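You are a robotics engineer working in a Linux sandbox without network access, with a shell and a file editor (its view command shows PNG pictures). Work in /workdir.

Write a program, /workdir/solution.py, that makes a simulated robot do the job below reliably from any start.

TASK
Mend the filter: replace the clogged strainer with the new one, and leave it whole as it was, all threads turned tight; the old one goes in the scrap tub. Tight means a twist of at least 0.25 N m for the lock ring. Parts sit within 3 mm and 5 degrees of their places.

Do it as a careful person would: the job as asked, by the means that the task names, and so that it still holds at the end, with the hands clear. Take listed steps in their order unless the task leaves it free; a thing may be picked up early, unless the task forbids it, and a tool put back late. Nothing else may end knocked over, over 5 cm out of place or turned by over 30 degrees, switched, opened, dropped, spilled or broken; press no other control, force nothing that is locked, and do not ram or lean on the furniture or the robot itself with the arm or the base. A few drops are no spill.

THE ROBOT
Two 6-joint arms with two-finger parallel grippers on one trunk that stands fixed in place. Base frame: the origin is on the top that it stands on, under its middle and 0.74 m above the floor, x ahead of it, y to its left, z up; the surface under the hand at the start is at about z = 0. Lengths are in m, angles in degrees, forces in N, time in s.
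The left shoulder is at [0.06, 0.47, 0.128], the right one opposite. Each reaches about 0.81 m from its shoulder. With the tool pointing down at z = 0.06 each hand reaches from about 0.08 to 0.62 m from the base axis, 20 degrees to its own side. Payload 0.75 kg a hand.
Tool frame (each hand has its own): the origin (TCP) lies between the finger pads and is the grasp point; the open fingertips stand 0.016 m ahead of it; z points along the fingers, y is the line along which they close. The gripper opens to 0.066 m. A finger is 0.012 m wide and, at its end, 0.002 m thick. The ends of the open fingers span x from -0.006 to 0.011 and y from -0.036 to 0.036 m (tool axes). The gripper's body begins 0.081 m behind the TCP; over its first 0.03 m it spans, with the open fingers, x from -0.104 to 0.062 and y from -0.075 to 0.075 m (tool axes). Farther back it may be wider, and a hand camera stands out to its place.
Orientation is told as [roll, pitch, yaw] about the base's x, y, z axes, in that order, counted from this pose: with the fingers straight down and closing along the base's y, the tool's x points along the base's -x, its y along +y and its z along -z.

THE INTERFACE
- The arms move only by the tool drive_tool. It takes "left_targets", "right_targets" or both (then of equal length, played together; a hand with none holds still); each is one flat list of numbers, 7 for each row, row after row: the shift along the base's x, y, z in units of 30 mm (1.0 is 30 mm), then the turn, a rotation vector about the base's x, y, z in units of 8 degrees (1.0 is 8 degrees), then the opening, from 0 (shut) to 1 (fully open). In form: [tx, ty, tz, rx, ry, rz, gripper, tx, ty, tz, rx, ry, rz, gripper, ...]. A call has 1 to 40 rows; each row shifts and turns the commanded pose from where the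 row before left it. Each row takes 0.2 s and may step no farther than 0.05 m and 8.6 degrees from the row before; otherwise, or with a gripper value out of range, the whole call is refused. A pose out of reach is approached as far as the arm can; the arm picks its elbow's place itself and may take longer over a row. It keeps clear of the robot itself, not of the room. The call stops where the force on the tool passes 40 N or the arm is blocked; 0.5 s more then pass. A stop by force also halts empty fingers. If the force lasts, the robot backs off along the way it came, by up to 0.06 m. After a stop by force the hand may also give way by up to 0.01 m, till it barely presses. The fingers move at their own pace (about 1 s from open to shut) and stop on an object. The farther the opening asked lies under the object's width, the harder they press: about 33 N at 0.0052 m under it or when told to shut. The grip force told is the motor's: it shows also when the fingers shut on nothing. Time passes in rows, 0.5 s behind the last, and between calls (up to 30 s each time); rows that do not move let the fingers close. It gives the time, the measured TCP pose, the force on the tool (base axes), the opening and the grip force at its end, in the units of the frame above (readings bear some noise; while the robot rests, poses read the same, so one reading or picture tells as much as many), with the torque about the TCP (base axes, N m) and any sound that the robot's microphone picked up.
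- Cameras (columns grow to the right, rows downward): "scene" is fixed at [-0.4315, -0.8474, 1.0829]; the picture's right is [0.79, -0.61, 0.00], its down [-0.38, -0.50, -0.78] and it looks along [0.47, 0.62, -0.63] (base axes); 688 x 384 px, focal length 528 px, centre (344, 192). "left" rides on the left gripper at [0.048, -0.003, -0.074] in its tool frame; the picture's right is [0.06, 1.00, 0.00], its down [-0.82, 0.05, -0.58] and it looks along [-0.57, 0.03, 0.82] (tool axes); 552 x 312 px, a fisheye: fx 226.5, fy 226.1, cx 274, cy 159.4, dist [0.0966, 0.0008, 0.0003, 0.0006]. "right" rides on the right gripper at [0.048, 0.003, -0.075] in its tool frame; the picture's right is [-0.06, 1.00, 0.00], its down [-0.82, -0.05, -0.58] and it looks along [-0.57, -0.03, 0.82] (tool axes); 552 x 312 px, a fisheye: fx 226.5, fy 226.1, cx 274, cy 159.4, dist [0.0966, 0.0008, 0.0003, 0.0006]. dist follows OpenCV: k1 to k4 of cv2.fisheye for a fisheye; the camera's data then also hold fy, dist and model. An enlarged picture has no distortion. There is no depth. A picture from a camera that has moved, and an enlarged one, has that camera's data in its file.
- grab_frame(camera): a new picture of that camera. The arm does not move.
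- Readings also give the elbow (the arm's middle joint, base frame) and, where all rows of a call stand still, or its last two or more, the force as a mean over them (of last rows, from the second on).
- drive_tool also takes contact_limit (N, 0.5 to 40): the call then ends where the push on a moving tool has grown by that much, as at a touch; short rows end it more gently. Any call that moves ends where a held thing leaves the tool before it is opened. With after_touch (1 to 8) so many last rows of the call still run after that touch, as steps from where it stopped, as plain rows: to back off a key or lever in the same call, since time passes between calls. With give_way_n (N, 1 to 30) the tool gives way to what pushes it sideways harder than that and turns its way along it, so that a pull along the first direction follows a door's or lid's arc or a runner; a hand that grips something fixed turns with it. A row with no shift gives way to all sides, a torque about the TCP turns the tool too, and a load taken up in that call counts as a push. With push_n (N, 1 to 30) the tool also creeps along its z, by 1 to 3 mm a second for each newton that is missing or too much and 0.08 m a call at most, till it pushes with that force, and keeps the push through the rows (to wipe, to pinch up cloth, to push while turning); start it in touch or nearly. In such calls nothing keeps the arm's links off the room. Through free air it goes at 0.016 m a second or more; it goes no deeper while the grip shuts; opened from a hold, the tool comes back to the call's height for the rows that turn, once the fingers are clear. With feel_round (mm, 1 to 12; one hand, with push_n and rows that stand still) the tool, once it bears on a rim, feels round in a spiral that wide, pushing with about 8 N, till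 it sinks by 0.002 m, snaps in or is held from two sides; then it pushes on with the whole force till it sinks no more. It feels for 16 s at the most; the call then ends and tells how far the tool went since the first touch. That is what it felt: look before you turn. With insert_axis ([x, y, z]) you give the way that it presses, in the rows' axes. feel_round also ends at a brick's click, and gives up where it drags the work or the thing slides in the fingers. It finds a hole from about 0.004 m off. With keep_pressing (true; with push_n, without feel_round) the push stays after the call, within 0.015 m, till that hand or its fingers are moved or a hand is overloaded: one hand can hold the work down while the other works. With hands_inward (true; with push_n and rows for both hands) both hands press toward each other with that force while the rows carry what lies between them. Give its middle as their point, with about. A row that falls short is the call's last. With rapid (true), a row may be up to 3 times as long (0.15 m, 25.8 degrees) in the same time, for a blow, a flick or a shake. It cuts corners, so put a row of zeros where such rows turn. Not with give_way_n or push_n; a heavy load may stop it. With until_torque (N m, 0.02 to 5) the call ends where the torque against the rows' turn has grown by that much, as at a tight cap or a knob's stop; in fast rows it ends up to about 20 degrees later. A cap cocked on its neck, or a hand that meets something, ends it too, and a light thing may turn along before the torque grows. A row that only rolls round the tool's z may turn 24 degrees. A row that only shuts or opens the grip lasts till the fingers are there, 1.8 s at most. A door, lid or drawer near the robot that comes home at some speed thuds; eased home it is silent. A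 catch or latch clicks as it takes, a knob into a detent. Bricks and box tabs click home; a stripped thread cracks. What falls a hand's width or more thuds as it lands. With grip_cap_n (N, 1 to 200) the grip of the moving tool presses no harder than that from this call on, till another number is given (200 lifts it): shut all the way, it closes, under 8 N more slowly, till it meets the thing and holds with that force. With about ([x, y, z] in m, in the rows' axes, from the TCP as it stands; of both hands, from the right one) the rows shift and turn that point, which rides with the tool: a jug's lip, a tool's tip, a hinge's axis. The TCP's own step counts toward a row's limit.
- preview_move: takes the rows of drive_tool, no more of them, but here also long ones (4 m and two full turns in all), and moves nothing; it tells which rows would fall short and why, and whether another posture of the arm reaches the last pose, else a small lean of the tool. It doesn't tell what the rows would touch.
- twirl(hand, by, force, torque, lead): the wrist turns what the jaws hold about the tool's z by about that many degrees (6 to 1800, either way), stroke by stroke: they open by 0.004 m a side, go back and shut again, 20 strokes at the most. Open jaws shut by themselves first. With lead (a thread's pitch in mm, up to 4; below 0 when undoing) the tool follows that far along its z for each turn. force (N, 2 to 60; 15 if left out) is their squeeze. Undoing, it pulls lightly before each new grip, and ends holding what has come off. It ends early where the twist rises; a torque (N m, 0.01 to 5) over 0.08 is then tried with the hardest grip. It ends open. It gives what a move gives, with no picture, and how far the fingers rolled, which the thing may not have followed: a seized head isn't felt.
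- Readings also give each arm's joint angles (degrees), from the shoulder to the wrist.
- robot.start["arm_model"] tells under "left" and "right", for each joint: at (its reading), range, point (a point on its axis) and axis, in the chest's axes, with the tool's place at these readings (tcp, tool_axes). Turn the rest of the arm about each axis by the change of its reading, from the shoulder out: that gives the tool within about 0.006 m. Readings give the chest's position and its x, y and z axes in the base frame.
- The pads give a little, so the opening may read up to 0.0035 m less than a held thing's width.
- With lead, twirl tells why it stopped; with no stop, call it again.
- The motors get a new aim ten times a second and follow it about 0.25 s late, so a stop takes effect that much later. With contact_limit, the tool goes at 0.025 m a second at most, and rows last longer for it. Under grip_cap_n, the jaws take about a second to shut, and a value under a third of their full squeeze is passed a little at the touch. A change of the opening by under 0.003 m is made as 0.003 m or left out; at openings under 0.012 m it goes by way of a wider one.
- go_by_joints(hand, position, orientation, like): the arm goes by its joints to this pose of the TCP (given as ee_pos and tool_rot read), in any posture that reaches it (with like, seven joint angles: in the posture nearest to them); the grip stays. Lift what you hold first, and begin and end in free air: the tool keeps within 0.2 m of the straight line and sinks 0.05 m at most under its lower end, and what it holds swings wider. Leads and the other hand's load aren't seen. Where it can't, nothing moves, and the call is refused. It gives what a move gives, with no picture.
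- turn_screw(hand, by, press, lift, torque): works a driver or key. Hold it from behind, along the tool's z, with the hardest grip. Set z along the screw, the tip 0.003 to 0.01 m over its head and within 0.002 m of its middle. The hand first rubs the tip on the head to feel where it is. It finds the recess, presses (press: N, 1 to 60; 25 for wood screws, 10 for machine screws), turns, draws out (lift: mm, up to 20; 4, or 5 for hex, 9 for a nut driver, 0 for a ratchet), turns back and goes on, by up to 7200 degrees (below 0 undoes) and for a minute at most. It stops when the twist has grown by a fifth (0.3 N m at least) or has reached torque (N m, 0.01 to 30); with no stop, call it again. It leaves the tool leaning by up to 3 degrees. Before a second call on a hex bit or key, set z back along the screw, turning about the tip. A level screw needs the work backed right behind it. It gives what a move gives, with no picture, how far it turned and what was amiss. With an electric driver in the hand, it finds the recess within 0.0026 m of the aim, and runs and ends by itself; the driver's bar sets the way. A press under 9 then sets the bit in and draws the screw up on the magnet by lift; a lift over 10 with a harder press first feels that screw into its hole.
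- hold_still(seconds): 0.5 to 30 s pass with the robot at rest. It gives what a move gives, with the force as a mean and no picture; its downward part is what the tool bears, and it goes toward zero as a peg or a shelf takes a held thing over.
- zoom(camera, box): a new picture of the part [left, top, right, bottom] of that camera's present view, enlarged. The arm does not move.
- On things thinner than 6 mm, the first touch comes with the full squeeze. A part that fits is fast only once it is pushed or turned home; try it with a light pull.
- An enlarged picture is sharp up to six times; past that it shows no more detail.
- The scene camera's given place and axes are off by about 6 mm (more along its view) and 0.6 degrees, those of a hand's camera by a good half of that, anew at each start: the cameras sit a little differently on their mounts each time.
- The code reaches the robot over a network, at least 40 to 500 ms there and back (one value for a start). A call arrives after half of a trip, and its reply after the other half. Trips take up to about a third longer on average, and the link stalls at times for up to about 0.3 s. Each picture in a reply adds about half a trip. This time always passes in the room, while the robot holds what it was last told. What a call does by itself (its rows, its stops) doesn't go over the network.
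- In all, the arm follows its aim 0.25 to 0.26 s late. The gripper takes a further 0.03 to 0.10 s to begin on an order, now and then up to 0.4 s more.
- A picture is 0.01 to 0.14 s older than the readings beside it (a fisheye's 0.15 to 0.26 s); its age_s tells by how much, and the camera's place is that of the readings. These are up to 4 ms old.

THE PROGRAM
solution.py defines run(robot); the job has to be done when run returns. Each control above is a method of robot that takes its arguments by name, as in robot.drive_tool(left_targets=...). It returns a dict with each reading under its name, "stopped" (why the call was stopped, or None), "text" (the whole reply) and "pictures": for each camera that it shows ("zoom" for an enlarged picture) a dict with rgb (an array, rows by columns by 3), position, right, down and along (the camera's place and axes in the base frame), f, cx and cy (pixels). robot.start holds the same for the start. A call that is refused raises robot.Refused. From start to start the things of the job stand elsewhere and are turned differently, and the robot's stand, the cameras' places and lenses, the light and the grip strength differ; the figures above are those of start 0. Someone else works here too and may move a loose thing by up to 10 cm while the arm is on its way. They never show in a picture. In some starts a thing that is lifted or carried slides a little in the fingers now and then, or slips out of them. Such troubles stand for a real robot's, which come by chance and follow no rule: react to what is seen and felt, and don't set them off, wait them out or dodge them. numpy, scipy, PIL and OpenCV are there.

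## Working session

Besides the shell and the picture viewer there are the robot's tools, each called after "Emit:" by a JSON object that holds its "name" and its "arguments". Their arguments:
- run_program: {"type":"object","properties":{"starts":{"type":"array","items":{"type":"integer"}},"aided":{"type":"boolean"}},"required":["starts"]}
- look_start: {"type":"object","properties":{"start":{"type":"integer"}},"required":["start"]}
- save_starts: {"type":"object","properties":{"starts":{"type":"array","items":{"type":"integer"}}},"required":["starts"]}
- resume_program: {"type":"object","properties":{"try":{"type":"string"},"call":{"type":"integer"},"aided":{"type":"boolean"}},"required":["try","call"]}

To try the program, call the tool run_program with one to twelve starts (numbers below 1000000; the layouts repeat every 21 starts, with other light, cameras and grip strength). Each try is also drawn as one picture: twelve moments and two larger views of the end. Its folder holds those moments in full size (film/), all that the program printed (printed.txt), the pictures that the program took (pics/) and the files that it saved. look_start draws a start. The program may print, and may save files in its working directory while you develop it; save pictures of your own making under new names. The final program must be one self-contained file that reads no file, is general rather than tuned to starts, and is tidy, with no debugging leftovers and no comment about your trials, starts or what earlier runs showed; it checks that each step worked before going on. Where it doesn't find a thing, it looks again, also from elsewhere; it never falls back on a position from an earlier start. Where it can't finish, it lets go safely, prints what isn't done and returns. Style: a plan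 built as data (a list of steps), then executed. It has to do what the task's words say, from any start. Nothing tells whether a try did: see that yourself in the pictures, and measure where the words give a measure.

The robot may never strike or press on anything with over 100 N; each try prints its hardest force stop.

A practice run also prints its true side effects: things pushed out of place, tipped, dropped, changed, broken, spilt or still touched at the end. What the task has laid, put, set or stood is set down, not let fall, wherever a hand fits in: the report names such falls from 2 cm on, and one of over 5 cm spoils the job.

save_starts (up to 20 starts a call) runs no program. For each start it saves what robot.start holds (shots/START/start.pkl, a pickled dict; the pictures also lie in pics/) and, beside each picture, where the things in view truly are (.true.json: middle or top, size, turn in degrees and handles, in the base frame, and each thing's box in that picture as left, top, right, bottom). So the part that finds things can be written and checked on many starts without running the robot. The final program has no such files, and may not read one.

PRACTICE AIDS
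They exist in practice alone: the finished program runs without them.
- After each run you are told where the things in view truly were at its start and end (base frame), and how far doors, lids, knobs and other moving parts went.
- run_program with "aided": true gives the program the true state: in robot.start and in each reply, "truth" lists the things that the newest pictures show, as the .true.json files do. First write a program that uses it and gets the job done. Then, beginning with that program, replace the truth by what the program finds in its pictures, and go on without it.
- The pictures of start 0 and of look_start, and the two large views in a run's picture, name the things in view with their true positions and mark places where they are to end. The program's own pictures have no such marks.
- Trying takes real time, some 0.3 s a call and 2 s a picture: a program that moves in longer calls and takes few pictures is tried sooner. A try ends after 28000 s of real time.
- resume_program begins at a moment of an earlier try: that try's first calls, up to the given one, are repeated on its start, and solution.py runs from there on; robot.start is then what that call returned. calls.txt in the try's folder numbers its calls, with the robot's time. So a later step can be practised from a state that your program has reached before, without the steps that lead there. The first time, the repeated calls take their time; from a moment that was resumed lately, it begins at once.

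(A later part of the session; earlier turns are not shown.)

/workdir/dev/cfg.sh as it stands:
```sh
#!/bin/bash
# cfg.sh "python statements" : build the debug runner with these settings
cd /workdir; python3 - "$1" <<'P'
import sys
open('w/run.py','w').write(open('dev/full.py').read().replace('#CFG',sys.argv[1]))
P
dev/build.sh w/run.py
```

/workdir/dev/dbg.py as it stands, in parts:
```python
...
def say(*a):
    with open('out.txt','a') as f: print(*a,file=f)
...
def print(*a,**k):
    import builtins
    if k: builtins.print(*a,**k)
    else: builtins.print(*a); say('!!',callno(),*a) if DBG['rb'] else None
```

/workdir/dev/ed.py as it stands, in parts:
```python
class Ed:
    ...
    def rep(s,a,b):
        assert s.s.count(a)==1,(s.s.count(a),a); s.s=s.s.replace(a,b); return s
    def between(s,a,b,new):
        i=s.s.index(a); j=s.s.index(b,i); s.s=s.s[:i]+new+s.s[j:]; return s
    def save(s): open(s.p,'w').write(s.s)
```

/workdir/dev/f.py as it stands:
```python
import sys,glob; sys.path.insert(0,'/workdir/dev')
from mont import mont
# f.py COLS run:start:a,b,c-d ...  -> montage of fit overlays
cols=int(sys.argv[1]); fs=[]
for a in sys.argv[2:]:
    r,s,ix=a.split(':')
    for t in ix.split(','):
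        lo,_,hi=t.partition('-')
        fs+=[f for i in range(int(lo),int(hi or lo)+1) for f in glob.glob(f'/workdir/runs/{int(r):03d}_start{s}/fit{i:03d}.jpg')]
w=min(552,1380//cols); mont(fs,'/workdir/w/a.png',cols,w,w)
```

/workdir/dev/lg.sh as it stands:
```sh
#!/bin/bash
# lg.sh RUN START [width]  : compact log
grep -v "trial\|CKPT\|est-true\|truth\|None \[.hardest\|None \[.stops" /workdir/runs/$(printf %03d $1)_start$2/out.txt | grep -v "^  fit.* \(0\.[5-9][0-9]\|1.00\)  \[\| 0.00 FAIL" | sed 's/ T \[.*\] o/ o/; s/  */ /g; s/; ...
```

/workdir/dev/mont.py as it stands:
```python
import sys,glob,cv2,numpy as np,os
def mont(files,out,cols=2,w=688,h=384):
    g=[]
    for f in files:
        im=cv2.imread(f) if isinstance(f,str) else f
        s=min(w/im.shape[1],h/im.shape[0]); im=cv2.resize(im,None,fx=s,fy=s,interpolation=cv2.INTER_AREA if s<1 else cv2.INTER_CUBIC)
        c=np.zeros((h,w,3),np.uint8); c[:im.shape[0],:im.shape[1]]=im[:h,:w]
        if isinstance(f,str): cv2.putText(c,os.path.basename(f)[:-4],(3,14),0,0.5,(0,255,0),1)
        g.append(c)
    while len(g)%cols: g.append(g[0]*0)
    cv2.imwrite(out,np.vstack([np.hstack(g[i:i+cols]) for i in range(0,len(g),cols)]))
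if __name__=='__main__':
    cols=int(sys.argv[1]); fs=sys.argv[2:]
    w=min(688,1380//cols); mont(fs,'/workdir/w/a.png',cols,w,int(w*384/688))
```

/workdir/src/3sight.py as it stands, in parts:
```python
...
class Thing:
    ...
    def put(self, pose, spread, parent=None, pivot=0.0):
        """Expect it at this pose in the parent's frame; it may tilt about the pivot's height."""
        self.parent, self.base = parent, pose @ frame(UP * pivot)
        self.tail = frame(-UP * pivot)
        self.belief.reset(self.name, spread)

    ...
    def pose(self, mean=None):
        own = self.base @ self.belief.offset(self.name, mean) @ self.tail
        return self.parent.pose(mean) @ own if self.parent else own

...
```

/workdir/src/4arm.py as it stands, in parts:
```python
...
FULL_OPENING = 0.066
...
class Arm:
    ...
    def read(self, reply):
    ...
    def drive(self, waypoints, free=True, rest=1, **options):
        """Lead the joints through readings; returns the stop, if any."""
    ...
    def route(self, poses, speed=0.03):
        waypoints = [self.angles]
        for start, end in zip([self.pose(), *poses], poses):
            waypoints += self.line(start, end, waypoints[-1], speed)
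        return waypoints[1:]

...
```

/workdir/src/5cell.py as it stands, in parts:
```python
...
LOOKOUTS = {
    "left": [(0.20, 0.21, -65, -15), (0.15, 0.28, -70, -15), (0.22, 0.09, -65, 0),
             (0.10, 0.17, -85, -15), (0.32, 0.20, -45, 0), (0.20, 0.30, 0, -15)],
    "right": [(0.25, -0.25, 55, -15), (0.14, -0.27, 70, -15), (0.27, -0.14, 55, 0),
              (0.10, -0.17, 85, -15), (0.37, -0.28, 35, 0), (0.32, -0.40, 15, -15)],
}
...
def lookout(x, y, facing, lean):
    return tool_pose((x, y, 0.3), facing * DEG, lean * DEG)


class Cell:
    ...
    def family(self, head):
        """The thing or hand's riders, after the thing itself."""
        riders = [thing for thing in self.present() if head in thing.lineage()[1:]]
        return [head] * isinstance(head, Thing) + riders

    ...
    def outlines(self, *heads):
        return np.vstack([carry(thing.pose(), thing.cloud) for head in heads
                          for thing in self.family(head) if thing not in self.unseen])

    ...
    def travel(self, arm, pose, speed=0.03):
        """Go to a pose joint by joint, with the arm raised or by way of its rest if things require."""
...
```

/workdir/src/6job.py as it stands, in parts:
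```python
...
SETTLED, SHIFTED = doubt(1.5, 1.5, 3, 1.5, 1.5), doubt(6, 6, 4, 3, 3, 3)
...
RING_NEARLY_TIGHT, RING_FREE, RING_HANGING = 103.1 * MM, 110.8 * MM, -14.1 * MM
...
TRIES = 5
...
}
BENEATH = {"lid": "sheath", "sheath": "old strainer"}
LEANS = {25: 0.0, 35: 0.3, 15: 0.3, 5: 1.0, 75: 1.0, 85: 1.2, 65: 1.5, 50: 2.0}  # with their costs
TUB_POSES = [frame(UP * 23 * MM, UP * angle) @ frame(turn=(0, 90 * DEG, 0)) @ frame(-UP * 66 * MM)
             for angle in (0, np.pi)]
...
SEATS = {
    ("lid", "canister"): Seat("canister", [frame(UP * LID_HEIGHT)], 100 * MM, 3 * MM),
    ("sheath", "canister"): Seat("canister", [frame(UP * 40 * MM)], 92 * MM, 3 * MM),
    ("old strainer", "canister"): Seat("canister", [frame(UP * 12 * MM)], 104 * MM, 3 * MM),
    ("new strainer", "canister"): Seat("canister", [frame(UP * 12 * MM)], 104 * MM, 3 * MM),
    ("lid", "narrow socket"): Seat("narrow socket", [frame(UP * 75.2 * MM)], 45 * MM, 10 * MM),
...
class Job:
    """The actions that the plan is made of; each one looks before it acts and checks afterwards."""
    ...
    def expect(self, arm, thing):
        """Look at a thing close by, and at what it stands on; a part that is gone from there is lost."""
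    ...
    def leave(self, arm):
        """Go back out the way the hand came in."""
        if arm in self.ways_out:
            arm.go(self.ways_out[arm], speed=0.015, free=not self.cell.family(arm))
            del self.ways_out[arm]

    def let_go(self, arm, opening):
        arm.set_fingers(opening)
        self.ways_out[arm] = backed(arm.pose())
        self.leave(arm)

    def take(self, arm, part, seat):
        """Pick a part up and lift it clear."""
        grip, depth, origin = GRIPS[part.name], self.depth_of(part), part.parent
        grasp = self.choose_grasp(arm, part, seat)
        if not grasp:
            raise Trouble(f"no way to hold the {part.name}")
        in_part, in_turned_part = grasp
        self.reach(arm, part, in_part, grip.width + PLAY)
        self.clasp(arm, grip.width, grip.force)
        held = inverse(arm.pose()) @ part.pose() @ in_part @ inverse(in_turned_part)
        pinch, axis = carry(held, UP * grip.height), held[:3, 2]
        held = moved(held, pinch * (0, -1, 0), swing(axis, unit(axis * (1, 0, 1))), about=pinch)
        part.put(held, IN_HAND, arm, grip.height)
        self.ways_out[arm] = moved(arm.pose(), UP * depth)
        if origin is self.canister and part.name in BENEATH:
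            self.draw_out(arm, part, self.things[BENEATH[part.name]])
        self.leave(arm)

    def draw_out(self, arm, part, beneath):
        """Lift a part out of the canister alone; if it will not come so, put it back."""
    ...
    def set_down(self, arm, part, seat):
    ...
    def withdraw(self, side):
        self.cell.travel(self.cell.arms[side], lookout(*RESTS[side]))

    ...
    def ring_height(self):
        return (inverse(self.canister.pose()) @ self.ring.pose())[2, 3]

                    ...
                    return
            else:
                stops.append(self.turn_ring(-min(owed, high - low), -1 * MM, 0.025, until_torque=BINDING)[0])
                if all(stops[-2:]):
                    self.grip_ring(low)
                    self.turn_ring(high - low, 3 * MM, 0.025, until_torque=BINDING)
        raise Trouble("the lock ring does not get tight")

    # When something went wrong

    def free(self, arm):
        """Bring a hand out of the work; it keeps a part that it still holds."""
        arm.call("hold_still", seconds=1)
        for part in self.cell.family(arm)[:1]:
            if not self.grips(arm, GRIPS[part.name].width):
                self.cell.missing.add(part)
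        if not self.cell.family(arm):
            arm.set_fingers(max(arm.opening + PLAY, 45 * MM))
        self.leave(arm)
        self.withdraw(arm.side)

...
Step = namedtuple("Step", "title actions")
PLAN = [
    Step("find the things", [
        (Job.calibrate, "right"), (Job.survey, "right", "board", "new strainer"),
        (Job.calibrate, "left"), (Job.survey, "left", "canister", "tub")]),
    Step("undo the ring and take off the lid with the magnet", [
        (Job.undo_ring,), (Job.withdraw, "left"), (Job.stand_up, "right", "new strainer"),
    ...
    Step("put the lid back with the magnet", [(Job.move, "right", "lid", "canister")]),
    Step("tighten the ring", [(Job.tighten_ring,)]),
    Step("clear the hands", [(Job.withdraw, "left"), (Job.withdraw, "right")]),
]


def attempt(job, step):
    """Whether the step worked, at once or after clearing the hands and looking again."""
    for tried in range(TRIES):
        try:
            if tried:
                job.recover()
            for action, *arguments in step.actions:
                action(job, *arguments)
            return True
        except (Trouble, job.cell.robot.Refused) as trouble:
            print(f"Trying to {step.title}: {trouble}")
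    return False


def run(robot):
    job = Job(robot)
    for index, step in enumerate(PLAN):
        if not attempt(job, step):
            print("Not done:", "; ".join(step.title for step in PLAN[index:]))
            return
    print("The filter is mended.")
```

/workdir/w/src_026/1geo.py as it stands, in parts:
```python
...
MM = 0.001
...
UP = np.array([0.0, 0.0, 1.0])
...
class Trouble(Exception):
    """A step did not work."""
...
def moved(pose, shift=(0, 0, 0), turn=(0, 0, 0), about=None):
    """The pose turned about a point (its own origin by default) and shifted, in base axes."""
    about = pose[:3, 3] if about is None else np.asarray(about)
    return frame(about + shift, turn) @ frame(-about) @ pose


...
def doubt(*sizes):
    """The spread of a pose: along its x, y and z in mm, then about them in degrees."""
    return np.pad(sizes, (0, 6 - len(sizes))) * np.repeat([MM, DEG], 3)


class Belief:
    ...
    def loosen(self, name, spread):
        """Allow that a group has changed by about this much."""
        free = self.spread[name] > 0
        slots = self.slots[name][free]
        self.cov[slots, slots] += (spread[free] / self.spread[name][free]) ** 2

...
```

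```bash
cd /workdir/dev; cat ed.py; python3 - <<'P'
from ed import Ed
e=Ed('6job.py')
e.rep('''BENEATH = {"lid": "sheath", "sheath": "old strainer"}
''','''BENEATH = {"lid": "sheath", "sheath": "old strainer"}
PARKING = {"lid": "narrow socket", "sheath": "wide socket", "old strainer": "tub", "new strainer": "board"}
''')
e.rep('''    # When something went wrong

    def free(self, arm):
        """Bring a hand out of the work; it keeps a part that it still holds."""
        arm.call''','''    def inspect(self):
        """See that the filter stands whole, with the ring run right down."""
        self.cell.travel(self.left, lookout(*LOOKOUTS["left"][0]))
        self.belief.loosen("ring", doubt(0, 0, 1))
        self.expect(self.left, self.canister)
        say("ring height", self.ring_height() / MM)
        if self.ring_height() > RING_NEARLY_TIGHT + 2 * MM:
            raise Trouble("the lock ring stands too high")

    # When something went wrong

    def free(self, side):
        """Bring a hand out of the work; it keeps a part that it still holds."""
        arm = self.cell.arms[side]
        arm.call''')
e.rep('''        self.leave(arm)
        self.withdraw(arm.side)

    def recover(self):
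        """Clear the hands and see anew where everything is."""
        self.free(self.left)
        self.free(self.right)
''','''        self.leave(arm)
        self.withdraw(side)

    def park(self, side):
        """Set down what a hand still holds: at its parking place, or else straight below."""
        arm = self.cell.arms[side]
        for part in self.cell.family(arm)[:1]:
            try:
                self.set_down(arm, part, SEATS[part.name, PARKING[part.name]])
            except Trouble:
                lowered = moved(arm.pose(), -UP * self.cell.outlines(part)[:, 2].min())
                arm.drive(arm.route([lowered], 0.005), free=False, contact_limit=6)
                part.put(part.pose(), SETTLED)
                self.let_go(arm, FULL_OPENING)
            self.withdraw(side)

    def recover(self):
        """Clear the hands and see anew where everything is."""
        self.free("left")
        self.free("right")
''')
e.rep('''    Step("tighten the ring", [(Job.tighten_ring,)]),
    Step("clear the hands", [(Job.withdraw, "left"), (Job.withdraw, "right")]),
]
''','''    Step("tighten the ring", [(Job.tighten_ring,), (Job.withdraw, "left"), (Job.withdraw, "right"),
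                              (Job.inspect,)]),
    Step("clear the hands", [(Job.withdraw, "left"), (Job.withdraw, "right")]),
]
RETREAT = [Step(f"{verb} the {side} hand", [(action, side)])
           for verb, action in (("withdraw", Job.free), ("empty", Job.park)) for side in ("left", "right")]
''')
e.between('def attempt(job, step):','    print("The filter is mended.")','''def attempt(job, step, tries=TRIES):
    """Whether the step worked, at once or after clearing the hands and looking again."""
    for tried in range(tries):
        try:
            if tried:
                job.recover()
            for action, *arguments in step.actions:
                action(job, *arguments)
            return True
        except (Trouble, job.cell.robot.Refused, np.linalg.LinAlgError) as trouble:
            print(f"Trying to {step.title}: {trouble}")
    return False


def run(robot):
    job = Job(robot)
    for index, step in enumerate(PLAN):
        if not attempt(job, step):
            for way_out in RETREAT:
                attempt(job, way_out, 1)
            print("Not done:", "; ".join(step.title for step in PLAN[index:]))
            return
''')
e.save()
P
tail -32 ../src/6job.py
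```

```text
class Ed:
    def __init__(s,p): s.p='/workdir/src/'+p; s.s=open(s.p).read()
    def rep(s,a,b):
        assert s.s.count(a)==1,(s.s.count(a),a); s.s=s.s.replace(a,b); return s
    def between(s,a,b,new):
        i=s.s.index(a); j=s.s.index(b,i); s.s=s.s[:i]+new+s.s[j:]; return s
    def save(s): open(s.p,'w').write(s.s)
    Step("put the lid back with the magnet", [(Job.move, "right", "lid", "canister")]),
    Step("tighten the ring", [(Job.tighten_ring,), (Job.withdraw, "left"), (Job.withdraw, "right"),
                              (Job.inspect,)]),
    Step("clear the hands", [(Job.withdraw, "left"), (Job.withdraw, "right")]),
]
RETREAT = [Step(f"{verb} the {side} hand", [(action, side)])
           for verb, action in (("withdraw", Job.free), ("empty", Job.park)) for side in ("left", "right")]


def attempt(job, step, tries=TRIES):
    """Whether the step worked, at once or after clearing the hands and looking again."""
    for tried in range(tries):
        try:
            if tried:
                job.recover()
            for action, *arguments in step.actions:
                action(job, *arguments)
            return True
        except (Trouble, job.cell.robot.Refused, np.linalg.LinAlgError) as trouble:
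            print(f"Trying to {step.title}: {trouble}")
    return False


def run(robot):
    job = Job(robot)
    for index, step in enumerate(PLAN):
        if not attempt(job, step):
            for way_out in RETREAT:
                attempt(job, way_out, 1)
            print("Not done:", "; ".join(step.title for step in PLAN[index:]))
            return
    print("The filter is mended.")
```

```bash
cd /workdir; cat > dev/build.sh <<'E'
#!/bin/bash
cd /workdir; if [ -z "$1" ]; then cat src/*.py | grep -v '^ *\(state\|say\)(' > solution.py; else cat src/*.py dev/dbg.py "$@" > solution.py; fi; python3 -m py_compile solution.py
E
dev/build.sh; grep -n "state(\|say(\|relative(" solution.py; python3 -m pyflakes solution.py 2>&1 | head; wc solution.py; nproc; free -g | head -2
dev/cfg.sh ''
```

```text
194:        with np.errstate(all="ignore"):
239:        with np.errstate(all="ignore"):
python3.13: No module named pyflakes
 1693  9789 83213 solution.py
2
               total        used        free      shared  buff/cache   available
Mem:               3           0           3           0           0           3
```

Emit:
{"name": "run_program", "arguments": {"starts": [25,27,28,29], "aided": true}}

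```text
start 25: the program ran to its end; ended at 970 s after 680 calls; force stops 0; side effects: mf sheath is still touched; picture: runs/032_start25/film.png
truly, at the start (base frame, m): filter canister middle [0.222, 0.054, 0.058], turned -91.0 degrees; strainer middle [0.176, -0.25, 0.069], turned -149.0 degrees; filter lid middle [0.222, 0.054, 0.136], turned -91.0 degrees; lock ring middle [0.222, 0.054, 0.112], turned -91.0 degrees; red magnet middle [0.222, 0.054, 0.111], turned -91.0 degrees; scrap tub top [0.217, 0.269, 0.004], turned -105.0 degrees; leaflet middle [0.469, 0.374, 0.133], turned -97.0 degrees; service board middle [0.238, -0.234, 0.027], turned -96.0 degrees; scrap tub middle [0.217, 0.269, 0.025], turned -105.0 degrees
truly, at the end (base frame, m): filter canister middle [0.219, 0.054, 0.058], turned -88.0 degrees; strainer middle [0.22, 0.055, 0.072], turned -148.0 degrees; magnet sheath middle [0.221, 0.059, 0.186], turned -82.0 degrees; filter lid middle [0.291, -0.298, 0.094], turned -126.0 degrees; lock ring middle [0.291, -0.299, 0.071], turned -78.0 degrees; red magnet middle [0.291, -0.298, 0.07], turned -126.0 degrees; clogged strainer middle [0.219, 0.277, 0.023], turned 165.0 degrees; scrap tub top [0.217, 0.269, 0.004], turned -105.0 degrees; scrap tub middle [0.217, 0.269, 0.025], turned -105.0 degrees; leaflet middle [0.469, 0.374, 0.133], turned -97.0 degrees; service board middle [0.238, -0.234, 0.027], turned -96.0 degrees
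Trying to take out the sheath: the sheath does not come out alone
Trying to put the sheath back: the sheath does not go down into the canister
Trying to put the sheath back: the sheath does not go down into the canister
Trying to put the sheath back: the sheath does not go down into the canister
Trying to put the sheath back: the sheath does not go down into the canister
Trying to put the sheath back: the sheath does not go down into the canister
GAVE UP 5

start 27: the program ran to its end; ended at 867 s after 512 calls; force stops 0; side effects: none; picture: runs/032_start27/film.png
truly, at the start (base frame, m): filter canister middle [0.199, 0.03, 0.058], turned -88.0 degrees; strainer middle [0.103, -0.276, 0.069], turned -33.0 degrees; filter lid middle [0.199, 0.03, 0.136], turned -88.0 degrees; lock ring middle [0.199, 0.03, 0.112], turned -88.0 degrees; red magnet middle [0.199, 0.03, 0.111], turned -88.0 degrees; scrap tub top [0.122, 0.223, 0.004], turned -89.0 degrees; leaflet middle [0.403, 0.369, 0.133], turned -89.0 degrees; service board middle [0.147, -0.25, 0.027], turned -81.0 degrees; scrap tub middle [0.122, 0.223, 0.025], turned -89.0 degrees
truly, at the end (base frame, m): filter canister middle [0.202, 0.03, 0.058], turned -89.0 degrees; filter lid middle [0.202, 0.03, 0.136], turned -90.0 degrees; lock ring middle [0.202, 0.03, 0.112], turned -54.0 degrees; red magnet middle [0.202, 0.03, 0.111], turned -90.0 degrees; clogged strainer middle [0.112, 0.228, 0.022], turned 1.0 degrees; scrap tub top [0.122, 0.223, 0.004], turned -89.0 degrees; leaflet middle [0.403, 0.369, 0.133], turned -89.0 degrees; scrap tub middle [0.122, 0.223, 0.025], turned -89.0 degrees; service board middle [0.147, -0.25, 0.027], turned -81.0 degrees
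DONE

start 28: the program ran to its end; ended at 773 s after 516 calls; force stops 0; side effects: mf pot is still touched; picture: runs/032_start28/film.png
truly, at the start (base frame, m): filter canister middle [0.304, -0.009, 0.058], turned -79.0 degrees; strainer middle [0.179, -0.322, 0.069], turned -34.0 degrees; filter lid middle [0.304, -0.009, 0.136], turned -79.0 degrees; lock ring middle [0.304, -0.009, 0.112], turned -79.0 degrees; red magnet middle [0.304, -0.009, 0.111], turned -79.0 degrees; scrap tub top [0.214, 0.261, 0.004], turned -83.0 degrees; leaflet middle [0.449, 0.373, 0.133], turned -103.0 degrees; scrap tub middle [0.214, 0.261, 0.025], turned -83.0 degrees; service board middle [0.263, -0.277, 0.027], turned -86.0 degrees
truly, at the end (base frame, m): filter canister middle [0.304, -0.015, 0.058], turned -79.0 degrees; strainer middle [0.304, -0.015, 0.072], turned -65.0 degrees; filter lid middle [0.304, -0.015, 0.136], turned -75.0 degrees; lock ring middle [0.304, -0.015, 0.121], turned -29.0 degrees; red magnet middle [0.304, -0.015, 0.111], turned -75.0 degrees; clogged strainer middle [0.22, 0.269, 0.023], turned -173.0 degrees; scrap tub top [0.214, 0.261, 0.004], turned -83.0 degrees; service board middle [0.264, -0.277, 0.027], turned -86.0 degrees; scrap tub middle [0.214, 0.261, 0.025], turned -83.0 degrees; leaflet middle [0.449, 0.373, 0.133], turned -103.0 degrees
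Trying to tighten the ring: the left arm cannot reach there
Trying to tighten the ring: the left arm cannot reach there
Trying to tighten the ring: the left arm cannot reach there
Trying to tighten the ring: the left arm cannot reach there
Trying to tighten the ring: the left arm cannot reach there
GAVE UP 7

start 29: the program ran to its end; ended at 908 s after 568 calls; force stops 0; side effects: none; picture: runs/032_start29/film.png
truly, at the start (base frame, m): filter canister middle [0.28, 0.07, 0.058], turned -95.0 degrees; strainer middle [0.248, -0.226, 0.069], turned 9.0 degrees; filter lid middle [0.28, 0.07, 0.136], turned -95.0 degrees; lock ring middle [0.28, 0.07, 0.112], turned -95.0 degrees; red magnet middle [0.28, 0.07, 0.111], turned -95.0 degrees; scrap tub top [0.27, 0.298, 0.004], turned -108.0 degrees; scrap tub middle [0.27, 0.298, 0.025], turned -108.0 degrees; leaflet middle [0.598, 0.413, 0.133], turned -90.0 degrees; service board middle [0.341, -0.233, 0.027], turned -109.0 degrees
truly, at the end (base frame, m): filter canister middle [0.278, 0.068, 0.058], turned -99.0 degrees; strainer middle [0.278, 0.067, 0.072], turned 34.0 degrees; filter lid middle [0.279, 0.068, 0.136], turned -81.0 degrees; lock ring middle [0.278, 0.068, 0.112], turned -45.0 degrees; red magnet middle [0.279, 0.068, 0.111], turned -81.0 degrees; clogged strainer middle [0.281, 0.303, 0.022], turned 159.0 degrees; scrap tub top [0.27, 0.298, 0.004], turned -108.0 degrees; scrap tub middle [0.27, 0.298, 0.025], turned -108.0 degrees; service board middle [0.341, -0.233, 0.027], turned -109.0 degrees
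Trying to lay the clogged strainer in the tub: the left arm was stopped: stopped in row 5 (left hand): the held thing left the tool; the commanded pose is now the measured one
DONE
```

```bash
cd /workdir; dev/lg.sh 32 25 150 | sed -n '1,200p' | awk '/== 2/,0' | head -90
```

```text
== 2 take out the sheath call 161
[173] reached right p [218.2 57. 156.7] miss [0.3 1.4 1.3] [ 0.1 0.1 -0.1] F [ 0.3 -1.7 -2.1] o 41.4
[176] lifted right p [218.5 56.9 175.4] miss [ 0.2 0.1 -4.5] [-0.5 0.1 0.1] F [ 0.9 0. -0.1] o 22.9
raised? old strainer [0.61 0.65]
[178] lifted right p [218.9 55.9 176.2] miss [ 0.6 -0.9 -3.7] [-0.3 0.1 0.1] F [-1.6 -3. -1.3] o 22.9
raised? old strainer [0.57 0.64]
[180] lifted right p [217.9 56.7 178.7] miss [-0.3 -0.2 -1.2] [-0.1 0.1 0.1] F [-0.6 -2.2 -1.3] o 22.9
raised? old strainer [0.59 0.71]
!! 186 Trying to take out the sheath: the sheath does not come out alone
 fit73 c196 L canister 0.54 FAIL [0. 0. 0.] [0. 0.] 1.0s
 fit74 c198 L canister 0.45 [26. 10.1 7.6] [-0. 0.2] 1.6s
 fit75 c198 L old strainer 0.19 FAIL [0. 0. 0.] [0. 0.] 0.6s
 fit76 c198 L sheath 0.17 FAIL [0. 0. 0.] [0. 0.] 0.7s
 fit77 c198 L canister 0.46 FAIL [0. 0. 0.] [0. 0.] 0.9s
 fit79 c201 L old strainer 0.24 FAIL [0. 0. 0.] [0. 0.] 0.6s
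[232] reached right p [215.9 47.6 154.8] miss [-0.3 -0.7 -0.6] [ 0.1 -0.1 0. ] F [1.6 5.9 0. ] o 42.5
[235] lifted right p [213.7 44.9 175.3] miss [-1.4 -1.9 -1.3] [-0.2 0.4 0.1] F [-0.2 0.4 -0.3] o 22.6
raised? old strainer [0.7 0.64]
raised? old strainer [0.58 0.56]
[243] hover [ 6.2 7.8 12.7] right p [ 307.4 -172.9 187.4] F [1.8 4.2 0.8] o 22.6
[247] hover [ 1.1 0.6 -1. ] right p [ 304.7 -178.8 173.7] F [1.8 1.5 0.4] o 22.6
[249] rise 38 [ 0.4 -0.2 -4.8] right p [ 304.9 -178.4 156.9] F [-0.2 -0.7 0.7] o 22.6
[251] rise 15 [ 0.7 1.1 -2.9] right p [ 305.6 -177.1 135.8] F [ 0.3 -1.3 2.5] o 22.6
[253] rise 0 [2. 1. 0.5] right p [ 307.4 -175.5 124.5] F [-2. -2.1 8.6] o 22.6
[255] release [1.7 0.8 0.9] right p [ 304.7 -179. 124.4] F [3.4 2.9 2.4] o 22.6
== 3 lay the clogged strainer in the tub call 258
 fit117 c274 L canister 0.44 [-0.1 -0. 0.3] [0. 0.] 0.5s
[275] reached left p [214. 56.3 131.5] miss [ 0.8 -0.3 0.7] [-0.5 -0.1 -0.1] F [-0.5 3.6 2. ] o 55.1
[283] hover [-2.5 -2.4 11. ] left p [197.1 219.1 158.3] F [-1.6 2.7 -1.9] o 35.2
[287] hover [ 0.6 0.4 -0.1] left p [201.3 221.5 145.9] F [ 0.5 -0.6 -2.3] o 35.2
[289] rise 103 [ 0.1 -0.4 0.2] left p [200.7 220.8 134. ] F [1.3 0.4 1.3] o 35.2
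[292] rise 45 [ 0.4 -1.8 2.1] left p [201.4 219.7 77.2] F [-1.3 -0.8 1.3] o 35.2
[294] rise 15 [-1.3 -1. -1.1] left p [200. 220.8 45.7] F [-0.6 0. 1.4] o 35.2
 fit129 c296 L old strainer 0.23 FAIL [0. 0. 0.] [0. 0.] 0.4s
 fit130 c296 L tub 0.48 [0.2 0.1 0.1] [0. 0.] 0.3s
[296] rise 2 [-1.8 2. -1.4] left p [199.8 223.8 31. ] F [-0.4 0.6 1. ] o 35.2
[297] release [ 0. -0. 1.8] left p [201.3 221.9 33.1] F [-0.2 -0.8 -1.7] o 35.2
== 4 put the new strainer in call 302
[317] reached right p [ 177. -248.5 133.1] miss [0.5 0.6 0.2] [ 0.3 0. -0.2] F [1.5 1.2 0.8] o 54.4
[323] hover [ -0.4 -17. 19.6] right p [215.2 30.2 264.9] F [-1.7 -5.7 -2.5] o 35.2
[328] hover [ 0.4 -2. 0.3] right p [215.6 45.4 245.5] F [-1.6 -5.2 -2.5] o 35.2
[331] rise 97 [0.3 1.2 1.6] right p [214.9 48.2 233.9] F [0.2 0.3 2.7] o 35.2
 fit151 c333 R canister 0.23 FAIL [0. 0. 0.] [0. 0.] 0.6s
[334] rise 45 [-0.5 1.2 4.4] right p [216.5 55.8 184.3] F [-0.2 -1.1 2.9] o 35.2
 fit155 c337 R canister 0.15 FAIL [0. 0. 0.] [0. 0.] 0.6s
 fit157 c338 L canister 0.29 FAIL [0. 0. 0.] [0. 0.] 0.6s
[338] rise 15 [1.8 6.1 6.4] right p [216.2 52.2 156.4] F [0.1 3.1 0.7] o 35.2
 fit161 c342 L canister 0.26 FAIL [0. 0. 0.] [0. 0.] 0.6s
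[342] rise 2 [ 1. -0.2 -1.3] right p [216.3 49.7 135.9] F [0.4 2.5 1.7] o 35.2
[344] release [ 0.8 -0.3 0.2] right p [216.3 50.4 135.4] F [1.6 5. 0.8] o 35.2
== 5 put the sheath back call 347
[360] reached right p [ 303.4 -180.1 126.1] miss [-0.5 -0.2 0.9] [-0.1 -0.2 0.1] F [ 2.4 1.3 -0.8] o 42.9
[366] hover [ -5.3 -18.7 18.7] right p [209.6 31.4 272.6] F [-1.3 -5.6 -3. ] o 22.6
[371] hover [ 0.4 -2.3 1.8] right p [215.8 48.3 255.9] F [ 0.4 -2.3 0.3] o 22.6
[375] hover [ 0.3 -0.5 -0.2] right p [215.9 50. 253.8] F [-2.1 -5. -2.3] o 22.6
[378] rise 85 [ 0.3 -0.1 3.8] right p [216. 50.8 244.8] F [2.1 3.9 1.6] o 22.6
 fit187 c380 R canister 0.41 FAIL [0. 0. 0.] [0. 0.] 0.7s
[381] rise 45 [1.2 4.4 9.5] right p [217.4 55.5 210.5] F [ 0.2 -1.1 1.6] o 22.6
[385] rise 15 [1.7 3.8 2.9] right p [217.4 54.8 174.2] F [-0.6 0.7 1.8] o 22.6
 fit195 c387 R canister 0.45 [-2. -0.2 0.9] [-0. -0.1] 1.0s
[388] rise 0 [1.5 5.8 6.5] right p [218.5 61. 162.9] F [ 0.1 -1.4 13.5] o 22.6
!! 389 Trying to put the sheath back: the sheath does not go down into the canister
 fit201 c410 R canister 0.42 FAIL [0. 0. 0.] [0. 0.] 0.5s
[411] hover [ 8.8 10.2 3.9] right p [219.4 49.4 256.7] F [-1.3 -4.6 -1.9] o 22.6
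[416] hover [-2. -0.2 -2. ] right p [215.1 53.4 251.9] F [-0.5 -6.3 -3.4] o 22.6
[420] hover [-2.3 -1.3 -0.6] right p [214.9 52.4 253.3] F [-1.6 -4.4 -3.1] o 22.6
[423] hover [-0.4 1.1 0.1] right p [216.4 53.8 254.1] F [ 0.2 0.1 -0.2] o 22.6
[426] rise 85 [0.2 2.7 1.5] right p [216.9 55.8 242.5] F [2. 6.6 2. ] o 22.6
[429] rise 45 [1.4 5.4 2.4] right p [218.8 59.6 203.5] F [1.7 4.7 1.9] o 22.6
 fit225 c431 R canister 0.49 [-1.4 -0.4 0.4] [0. 0.] 0.9s
[432] rise 15 [1.6 5.8 5.4] right p [219.7 61.9 176.3] F [0.7 3.8 0.4] o 22.6
[436] rise 0 [1.6 6.3 6.8] right p [218.9 60.8 163.2] F [1.4 4.2 4.4] o 22.6
!! 437 Trying to put the sheath back: the sheath does not go down into the canister
 fit232 c447 L canister 0.48 FAIL [0. 0. 0.] [0. 0.] 0.6s
 fit233 c449 L canister 0.47 [-10.6 -4.1 -3.1] [ 0. -0.1] 1.1s
 fit234 c449 L new strainer 0.24 FAIL [0. 0. 0.] [0. 0.] 0.6s
 fit235 c449 L canister 0.48 FAIL [0. 0. 0.] [0. 0.] 0.6s
 fit236 c452 L canister 0.48 [-10.3 -2.7 -3.2] [ 0. -0.2] 1.1s
 fit237 c452 L new strainer 0.24 FAIL [0. 0. 0.] [0. 0.] 0.6s
 fit238 c452 L canister 0.48 FAIL [0. 0. 0.] [0. 0.] 0.6s
 fit240 c455 L new strainer 0.29 FAIL [0. 0. 0.] [0. 0.] 0.5s
 fit241 c455 L canister 0.55 FAIL [0. 0. 0.] [0. 0.] 0.7s
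 fit242 c456 L canister 0.08 FAIL [0. 0. 0.] [0. 0.] 1.1s
 fit243 c456 L canister 0.08 FAIL [0. 0. 0.] [0. 0.] 1.1s
 fit244 c460 L canister 0.14 FAIL [0. 0. 0.] [0. 0.] 1.0s
 fit245 c460 L canister 0.14 FAIL [0. 0. 0.] [0. 0.] 1.0s
 fit247 c461 L new strainer 0.26 FAIL [0. 0. 0.] [0. 0.] 0.6s
 fit248 c461 L canister 0.49 FAIL [0. 0. 0.] [0. 0.] 0.8s
 fit249 c464 L canister 0.13 FAIL [0. 0. 0.] [0. 0.] 1.3s
 fit250 c464 L canister 0.13 FAIL [0. 0. 0.] [0. 0.] 1.3s
```

```bash
cd /workdir; dev/lg.sh 32 28 150 | head -40; echo ...;  dev/lg.sh 32 28 150 | awk '/== 7/,0' | head -40
```

```text
== 0 find the things call 0
== 1 undo the ring and take off the lid with the magnet call 21
[36] reached right p [301.8 -9.1 86. ] miss [ 0.8 -0.5 -0.2] [-0.4 -0.3 0.2] F [ 0.6 2.6 -3.1] o 65.9
[48] reached left p [309. -9.7 124.7] miss [0.6 0.1 2.6] [-0.1 -0.1 0.1] F [ 1.2 -1.8 -0.2] o 65.9
[54] gripped, ring 102.2 left p [306.9 -9.3 119.1] miss [-1.2 0.7 -3.1] [0.2 0.2 0.3] F [ 3.1 -6.2 0.3] o 58.3
[56] turned 12.0 rose -0.0 twist -0.05 R 0.02 left p [307.4 -9.2 119.4] miss [-0. -0.2 0.2] [-0.1 -0.1 -0.2] F [ 0.9 -1.5 0.7] o 58.3
[62] gripped, ring 102.1 left p [307.6 -10.7 121.1] miss [-0. -0.5 -0.9] [ 0.1 0. -0. ] F [-0.6 2. 1. ] o 58.7
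[64] turned 139.6 rose 1.0 twist -0.05 R 0.05 left p [309.1 -5.3 122.5] miss [ 1.4 0.4 -0.8] [-0.4 0.4 -0.5] F [ 2.1 -5.7 -1.8] o 58.7
[70] gripped, ring 103.3 left p [308.3 -11.1 124.2] miss [-0.1 0.2 0.9] [-0.2 -0.1 -0.2] F [-3. 6.3 -0.3] o 58.0
[72] turned 139.6 rose 1.3 twist -0.01 R 0.0 left p [309. -5.9 125.5] miss [ 0.6 0.1 -0.8] [-0.5 0.1 -0.5] F [ 3.2 -5.4 0.3] o 58.0
[78] gripped, ring 104.4 left p [308.3 -11.1 124.9] miss [-0.2 0.6 0.5] [ 0.2 -0. -0.3] F [ 1.6 -1.9 -0. ] o 58.3
[80] turned 139.8 rose 0.9 twist -0.03 R -0.03 left p [308.9 -6.5 126.1] miss [ 0.4 -0.5 -1.1] [-0.3 0.3 -0.4] F [ 5. -8. 1.8] o 58.0
[86] gripped, ring 105.7 left p [308.5 -12.2 126.3] miss [ 0.1 -0.4 0.6] [-0. -0.1 -0.2] F [-0.2 1.8 1.4] o 58.7
[88] turned 140.3 rose 0.9 twist 0.03 R 0.03 left p [310.2 -6. 127.3] miss [ 1.5 1.1 -1.2] [-0.2 0.3 0. ] F [ 2.7 -3.1 2. ] o 58.7
[94] gripped, ring 107.0 left p [309.4 -12.7 126.8] miss [ 0.3 -0.4 -0.2] [-0.1 0. -0. ] F [-1.9 2.8 2.2] o 58.7
[96] turned 139.5 rose 1.3 twist -0.01 R 0.01 left p [310.2 -6.3 128.2] miss [ 0.6 1.3 -0.8] [-0.3 -0.1 -0.5] F [ 3.9 -7.8 -0.3] o 58.7
[101] gripped, ring 108.2 left p [309.1 -12. 128.4] miss [-0. 0.3 0.2] [-0.1 -0.1 -0.1] F [-1.4 2.4 0.4] o 58.7
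[103] turned 139.4 rose 1.1 twist -0.01 R 0.04 left p [309.3 -6.5 129.6] miss [ 0. 0.4 -1. ] [-0.1 -0.2 -0.5] F [ 4.7 -6.1 1.9] o 58.7
[110] gripped, ring 109.4 left p [309.2 -11.9 127.3] miss [-0. 0.5 -2.1] [ 0.2 -0. -0.2] F [-1. 2.3 0.1] o 58.0
[112] turned 139.5 rose 1.3 twist 0.01 R 0.02 left p [309.2 -6.8 129.3] miss [-0.1 0. -7.2] [ 0.2 0.6 -0.6] F [ 4.8 -7.8 -5.5] o 58.0
[119] gripped, ring 110.4 left p [308.7 -12.3 131.5] miss [-0.4 0.3 1.2] [-0. -0.1 -0.3] F [-3.3 6.9 -0.5] o 58.3
[121] turned 139.7 rose 7.5 twist -0.03 R -0.02 left p [308.6 -7.1 139.2] miss [-0.3 0.1 -1.5] [-0.3 0.6 -0.3] F [ 1.4 -2.2 -0.4] o 58.3
[142] reached right p [308.3 -9.3 173.7] miss [-0.5 1.1 -0.1] [ 0. -0.1 0.3] F [-1.6 -2.1 -0.4] o 60.1
[145] lifted right p [309.6 -10.5 190.3] miss [ 0.3 -0.6 -5.4] [-0.7 0.4 -0.3] F [-1.8 -2.3 -1.9] o 42.1
raised? ring [0.69 0.47 0.42]
raised? sheath [0.72 0.72]
raised? sheath [0.71 0.55]
[154] hover [-0.3 -1. 11.8] right p [ 330.4 -332.2 195.3] F [ 1.7 1.5 -0.6] o 42.1
[157] hover [ 0.9 -0.9 0. ] right p [ 330.4 -333. 183.6] F [ 0.8 1.1 -0.7] o 42.1
[159] rise 38 [ 0.5 -0.6 -0.6] right p [ 330.2 -332.7 170. ] F [ 0.7 -0.9 -0.3] o 42.1
[161] rise 15 [-0.5 0.5 -0.1] right p [ 329.4 -331.4 147.5] F [ 0.5 -0.5 0.7] o 42.1
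[163] rise -2 [ 0.9 -0.7 1.7] right p [ 331.3 -332.1 132.7] F [-2.3 -0.4 5.2] o 42.1
[165] release [2.6 0.8 0.2] right p [ 331. -331.7 132.8] F [ 0.5 -0.8 7.1] o 42.1
== 2 take out the sheath call 168
[182] reached right p [305.5 -14.9 154.7] miss [-0.2 0.3 -0.5] [ 0.1 0.4 -0.2] F [-0.9 -2. 0.4] o 42.1
[185] lifted right p [305.1 -14.4 175.6] miss [-1. 0.8 -0.6] [-0.2 -0.1 0. ] F [-2.6 -4.2 -1.3] o 24.1
raised? old strainer [0.74 0.61]
raised? old strainer [0.76 0.7 ]
[193] hover [ 1. 0.5 13.8] right p [ 323.8 -211.6 188.2] F [2.2 2.7 0.6] o 24.1
[196] hover [-0.5 -0.4 0.8] right p [ 321.8 -212.7 175.2] F [2.5 2.8 0.2] o 24.1
...
== 7 tighten the ring call 359
[374] reached right p [305. -18.9 84.5] miss [ 1.1 -0.2 -1.7] [-0.4 0.3 -0.3] F [ 0.8 -0.1 2.5] o 65.9
!! 375 Trying to tighten the ring: the left arm cannot reach there
[408] reached right p [304.1 -18.5 87.3] miss [0.2 0. 1.1] [-0. 0.2 -0.1] F [-2. -2.5 1. ] o 65.9
!! 409 Trying to tighten the ring: the left arm cannot reach there
[443] reached right p [303.7 -18.1 85.4] miss [-0.3 -0.2 -0.8] [-0.2 0.1 0.1] F [-2.1 -2.8 1.5] o 65.9
!! 444 Trying to tighten the ring: the left arm cannot reach there
[479] reached right p [306.1 -17.6 85.6] miss [ 0.9 0.3 -0.6] [-0.3 -0.1 0.1] F [-0.8 1.7 0.7] o 65.9
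!! 480 Trying to tighten the ring: the left arm cannot reach there
[515] reached right p [305. -17.5 87.1] miss [-0.5 0.6 0.8] [ 0. -0. 0.1] F [-2. -2.2 1.3] o 65.9
!! 516 Trying to tighten the ring: the left arm cannot reach there
!! 516 GAVE UP 7
```

```bash
cd /workdir; grep -n "fit\|est-true" runs/032_start25/out.txt | sed -n '1,400p' | awk -F: '$1>0' | grep "fit1[4-9][0-9] \|est-true" | sed 's/  */ /g' | cut -c1-100 | tail -75; python3 dev/f.py 4 32:25:73,74,117,151,157,187,195,196
```

```text
245: fit151 c333 R canister 0.23 FAIL [0. 0. 0.] [0. 0.] 0.6s
246: fit152 c334 L new strainer 0.90 [ 0.1 -0.2 -0. ] [ 0. -0.] 0.1s
247: fit153 c334 L canister 0.70 [0.7 0.5 0. ] [0. 0.] 0.6s
249: est-true [-0.5 2. 2.3] tilt 4 3.7
250: fit154 c337 R new strainer 0.77 [ 0.6 0. -0.3] [-0. 0.3] 0.1s
251: fit155 c337 R canister 0.15 FAIL [0. 0. 0.] [0. 0.] 0.6s
252: fit156 c338 L new strainer 0.92 [-0.2 0.3 -0.3] [-0. -0.] 0.1s
253: fit157 c338 L canister 0.29 FAIL [0. 0. 0.] [0. 0.] 0.6s
255: est-true [0.6 4.7 0.4] tilt 0 0.4
256: fit158 c341 R new strainer 0.78 [0. 0. 0.] [-0. 0.] 0.1s
257: fit159 c341 R canister 0.51 [-4.1 0.4 1.9] [ 0. -0.1] 0.6s
258: fit160 c342 L new strainer 0.86 [0.4 0.2 0.1] [-0. 0.] 0.1s
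259: fit161 c342 L canister 0.26 FAIL [0. 0. 0.] [0. 0.] 0.6s
261: est-true [-0.2 1.6 0.7] tilt 0 0.2
263: fit162 c347 R canister 0.79 [-0.4 -0.1 0.2] [-0. -0.] 0.2s
264: fit163 c347 R new strainer 0.94 [ 0.3 -0. -0.3] [0. 0.1] 0.1s
268: fit164 c351 R board 0.85 [ 0.4 0.2 -0.2] [-0. 0.1] 0.3s
269: fit165 c351 R sheath 0.84 [-0. 0. 0.1] [-0. -0.] 0.1s
270: fit166 c353 R board 0.82 [ 0.6 0.2 -0.1] [-0. 0.] 0.3s
271: fit167 c353 R sheath 0.86 [ 0.1 -0. 0.1] [0. 0.1] 0.1s
272: fit168 c357 R board 0.85 [-0.4 -0.3 0.1] [0. 0.1] 0.3s
273: fit169 c357 R sheath 0.87 [ 0. -0. -0.1] [0. 0.] 0.1s
275: fit170 c365 R sheath 0.85 [-1.5 -0.3 0.1] [ 0.1 -0.4] 0.2s
276: fit171 c365 R canister 0.89 [-0.4 0.3 0.2] [-0. -0.1] 0.1s
277: fit172 c366 L sheath 0.80 [-0.2 -0.1 -0.6] [0. 0.] 0.1s
278: fit173 c366 L canister 0.74 [0.2 0.2 0. ] [-0. 0.] 0.2s
280: est-true [ 0.2 -0. 0.7] tilt 1 0.7
281: fit174 c370 R sheath 0.88 [0.1 0. 0.1] [-0. 0.1] 0.2s
282: fit175 c370 R canister 0.95 [-0.1 -0.3 -0.1] [ 0. -0.] 0.1s
283: fit176 c371 L sheath 0.73 [-0. -0.1 0.1] [-0. -0.] 0.1s
284: fit177 c371 L canister 0.76 [ 0.2 -0. 0. ] [-0. 0.] 0.1s
286: est-true [0.2 0.6 0.8] tilt 0 0.2
287: fit178 c374 R sheath 0.88 [-0. -0. -0.] [ 0. -0.] 0.2s
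288: fit179 c374 R canister 0.93 [ 0.1 0. -0.1] [0. 0.] 0.1s
289: fit180 c375 L sheath 0.74 [-0.1 -0.1 -0.1] [0. 0.] 0.1s
290: fit181 c375 L canister 0.76 [0.1 0. 0. ] [-0. 0.] 0.1s
292: est-true [-0.7 0.3 0.8] tilt 0 0.1
293: fit182 c377 R sheath 0.89 [-0. 0. 0.] [-0. -0.] 0.2s
294: fit183 c377 R canister 0.94 [-0.2 0.1 0.1] [-0. -0.] 0.1s
295: fit184 c378 L sheath 0.54 [-0. -0. 0.] [-0. -0.] 0.7s
296: fit185 c378 L canister 0.75 [ 0.1 -0. 0. ] [-0. -0.] 0.2s
298: est-true [-0.5 -0.1 0.8] tilt 0 0.1
299: fit186 c380 R sheath 0.84 [ 1. 0. -0.5] [-0. 0.6] 0.2s
300: fit187 c380 R canister 0.41 FAIL [0. 0. 0.] [0. 0.] 0.7s
301: fit188 c381 L sheath 0.74 [-0.1 -0.3 0.1] [ 0.1 -0.1] 0.2s
302: fit189 c381 L canister 0.58 [0.1 0.6 0. ] [-0. -0.] 0.9s
304: est-true [-0.6 -0.5 0.5] tilt 0 0.2
305: fit190 c384 R sheath 0.74 [-0.4 0.1 0.3] [-0. -0.3] 0.2s
306: fit191 c384 R canister 0.52 [-1.8 0.7 0.9] [-0. -0.1] 1.1s
307: fit192 c385 L sheath 0.73 [0.3 0.3 0.4] [ 0. -0.] 0.2s
308: fit193 c385 L canister 0.55 [-0.3 -0.1 0. ] [ 0. -0.] 1.0s
310: est-true [-0.5 -1.6 -0.1] tilt 1 0.5
311: fit194 c387 R sheath 0.74 [ 3. 0. -1.9] [-0. 1.8] 0.2s
312: fit195 c387 R canister 0.45 [-2. -0.2 0.9] [-0. -0.1] 1.0s
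313: fit196 c388 L sheath 0.68 [-0.3 -0.1 -0. ] [ 0.1 -0.2] 1.0s
314: fit197 c388 L canister 0.66 [-0.2 0.1 -0. ] [-0. -0.] 1.2s
316: est-true [-0.4 -0.3 0. ] tilt 1 1.0
318: fit198 c400 L canister 0.64 [-0. -0.6 -0.1] [-0.2 -0. ] 0.7s
319: fit199 c405 R board 0.90 [ 0.1 -0.1 0.1] [0. 0.1] 0.3s
325: est-true [-0. -1.9 0.3] tilt 8 8.0
331: est-true [-0.8 -0.2 0. ] tilt 0 0.2
337: est-true [-0. -0.2 0.4] tilt 0 0.3
343: est-true [-0.3 -0.2 0.1] tilt 0 0.3
349: est-true [-0.7 -0.4 0.5] tilt 0 0.2
355: est-true [-0.3 -0.3 0.4] tilt 1 0.5
361: est-true [-0.1 0.5 0.4] tilt 1 0.8
367: est-true [-0.5 0.3 0.3] tilt 0 0.0
420: est-true [-1. -2.8 -0.1] tilt 4 4.1
426: est-true [-1.4 -2.8 0.2] tilt 0 0.1
432: est-true [-0.4 -2.1 -0. ] tilt 0 0.2
438: est-true [-0.6 -2.6 0.4] tilt 0 0.2
444: est-true [-1. -1.2 0.4] tilt 0 0.2
450: est-true [-0.7 -2.5 0.2] tilt 1 0.5
503: est-true [-1. -2.4 0.5] tilt 0 0.1
509: est-true [-0.8 -2.1 -0.1] tilt 0 0.1
```

View /workdir/w/a.png

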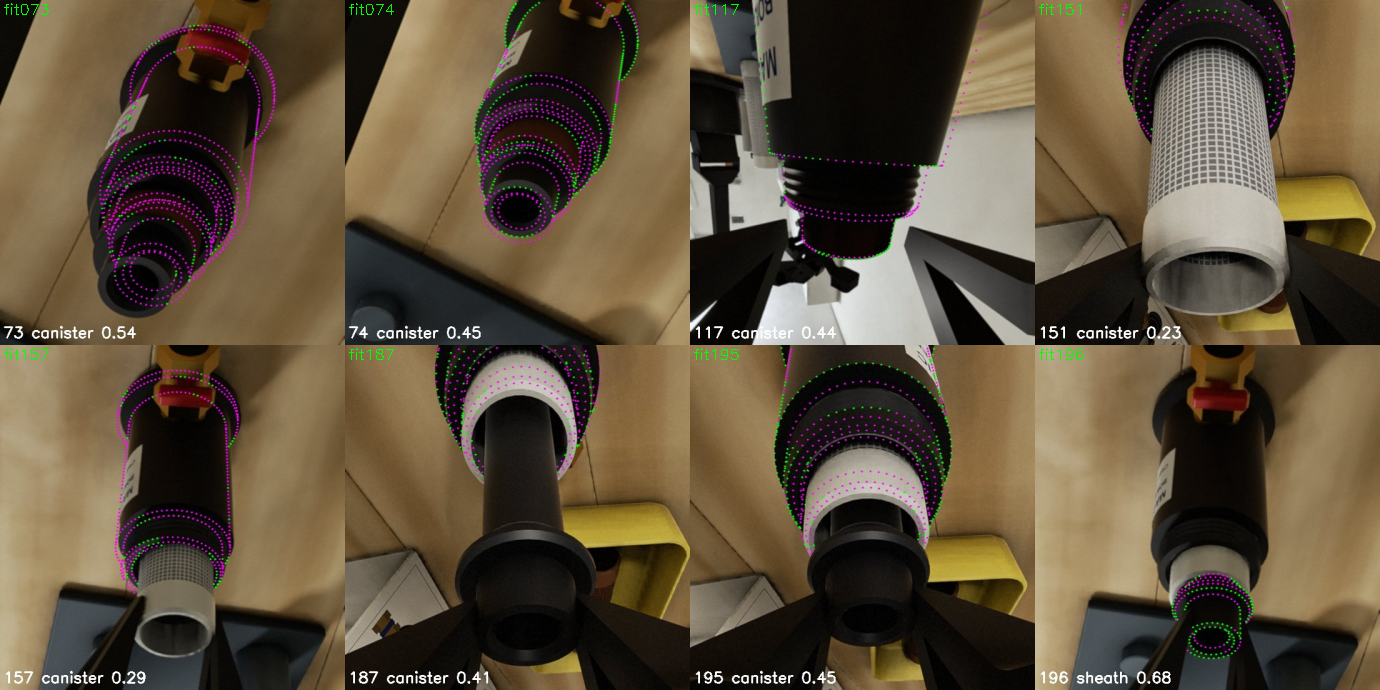

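```bash
cd /workdir; cat dev/off.py | head -40; cat > w/s1.py <<'E'
import sys; sys.path.insert(0,'/workdir/dev')
exec(open('/workdir/dev/off.py').read())
E
grep -n "fit14[0-9] \|fit150 " runs/032_start25/out.txt | cut -c1-100
```

```text
import sys,glob,os; sys.path.insert(0,'/workdir/dev')
from mont import mont
exec(''.join(open(f).read() for f in sorted(glob.glob('/workdir/src/*.py'))+['/workdir/dev/dbg.py']))
del print
def say(*a): print(*a)
DBG['save']=False
def loadpic(f):
    p=json.load(open(f[:-4]+'.json')); p['rgb']=cv2.imread(f)[:,:,::-1].copy(); return p
class Fake:
    def __init__(s,run):
        s.log=pickle.load(open(run+'/log.pkl','rb')); s.start=dict(s.log[0][2]); s.start['pictures']={c:loadpic(f'{run}/pics/000_{c}.png') for c in ('left','right','scene')}
        files=sorted(glob.glob(run+'/pics/*.png'))[3:]; s.shots=[]; last=dict(s.log[0][2]); k=0
        for i,(n,kw,d) in enumerate(s.log[1:],1):
            last={**last,**d}
            if n in('zoom','grab_frame'): s.shots.append(dict(file=files[k],h=kw['camera'],r=last,call=i)); k+=1
        s.truth={t['name']:t for t in s.log[0][2].get('truth',[]) if 'centre' in t}
228:  fit140 c323 L new strainer 0.89  [ 0.6 -0.1  0.8] [0.2 0.2] 0.1s
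229:  fit141 c323 L canister 0.69  [-0.2 -0.6 -0. ] [ 0.1 -0. ] 0.5s
232:  fit142 c327 R new strainer 0.89  [ 0.1 -0.  -0. ] [-0.  0.] 0.1s
233:  fit143 c327 R canister 0.93  [ 0.4  0.1 -0.2] [-0.  0.] 0.1s
234:  fit144 c328 L new strainer 0.87  [-0.3 -0.4 -0.5] [ 0. -0.] 0.1s
235:  fit145 c328 L canister 0.67  [-0.3 -0.2 -0.1] [ 0. -0.] 0.4s
238:  fit146 c330 R new strainer 0.87  [ 0.  -0.   0.1] [0. 0.] 0.1s
239:  fit147 c330 R canister 0.87  [ 0.2 -0.4 -0.1] [0. 0.] 0.1s
240:  fit148 c331 L new strainer 0.83  [ 0.1 -0.2 -0. ] [-0. -0.] 0.1s
241:  fit149 c331 L canister 0.68  [-0.3 -0.2 -0. ] [ 0. -0.] 0.5s
244:  fit150 c333 R new strainer 0.74  [ 6.8  0.2 -3.6] [-0.1  3.9] 0.4s
```

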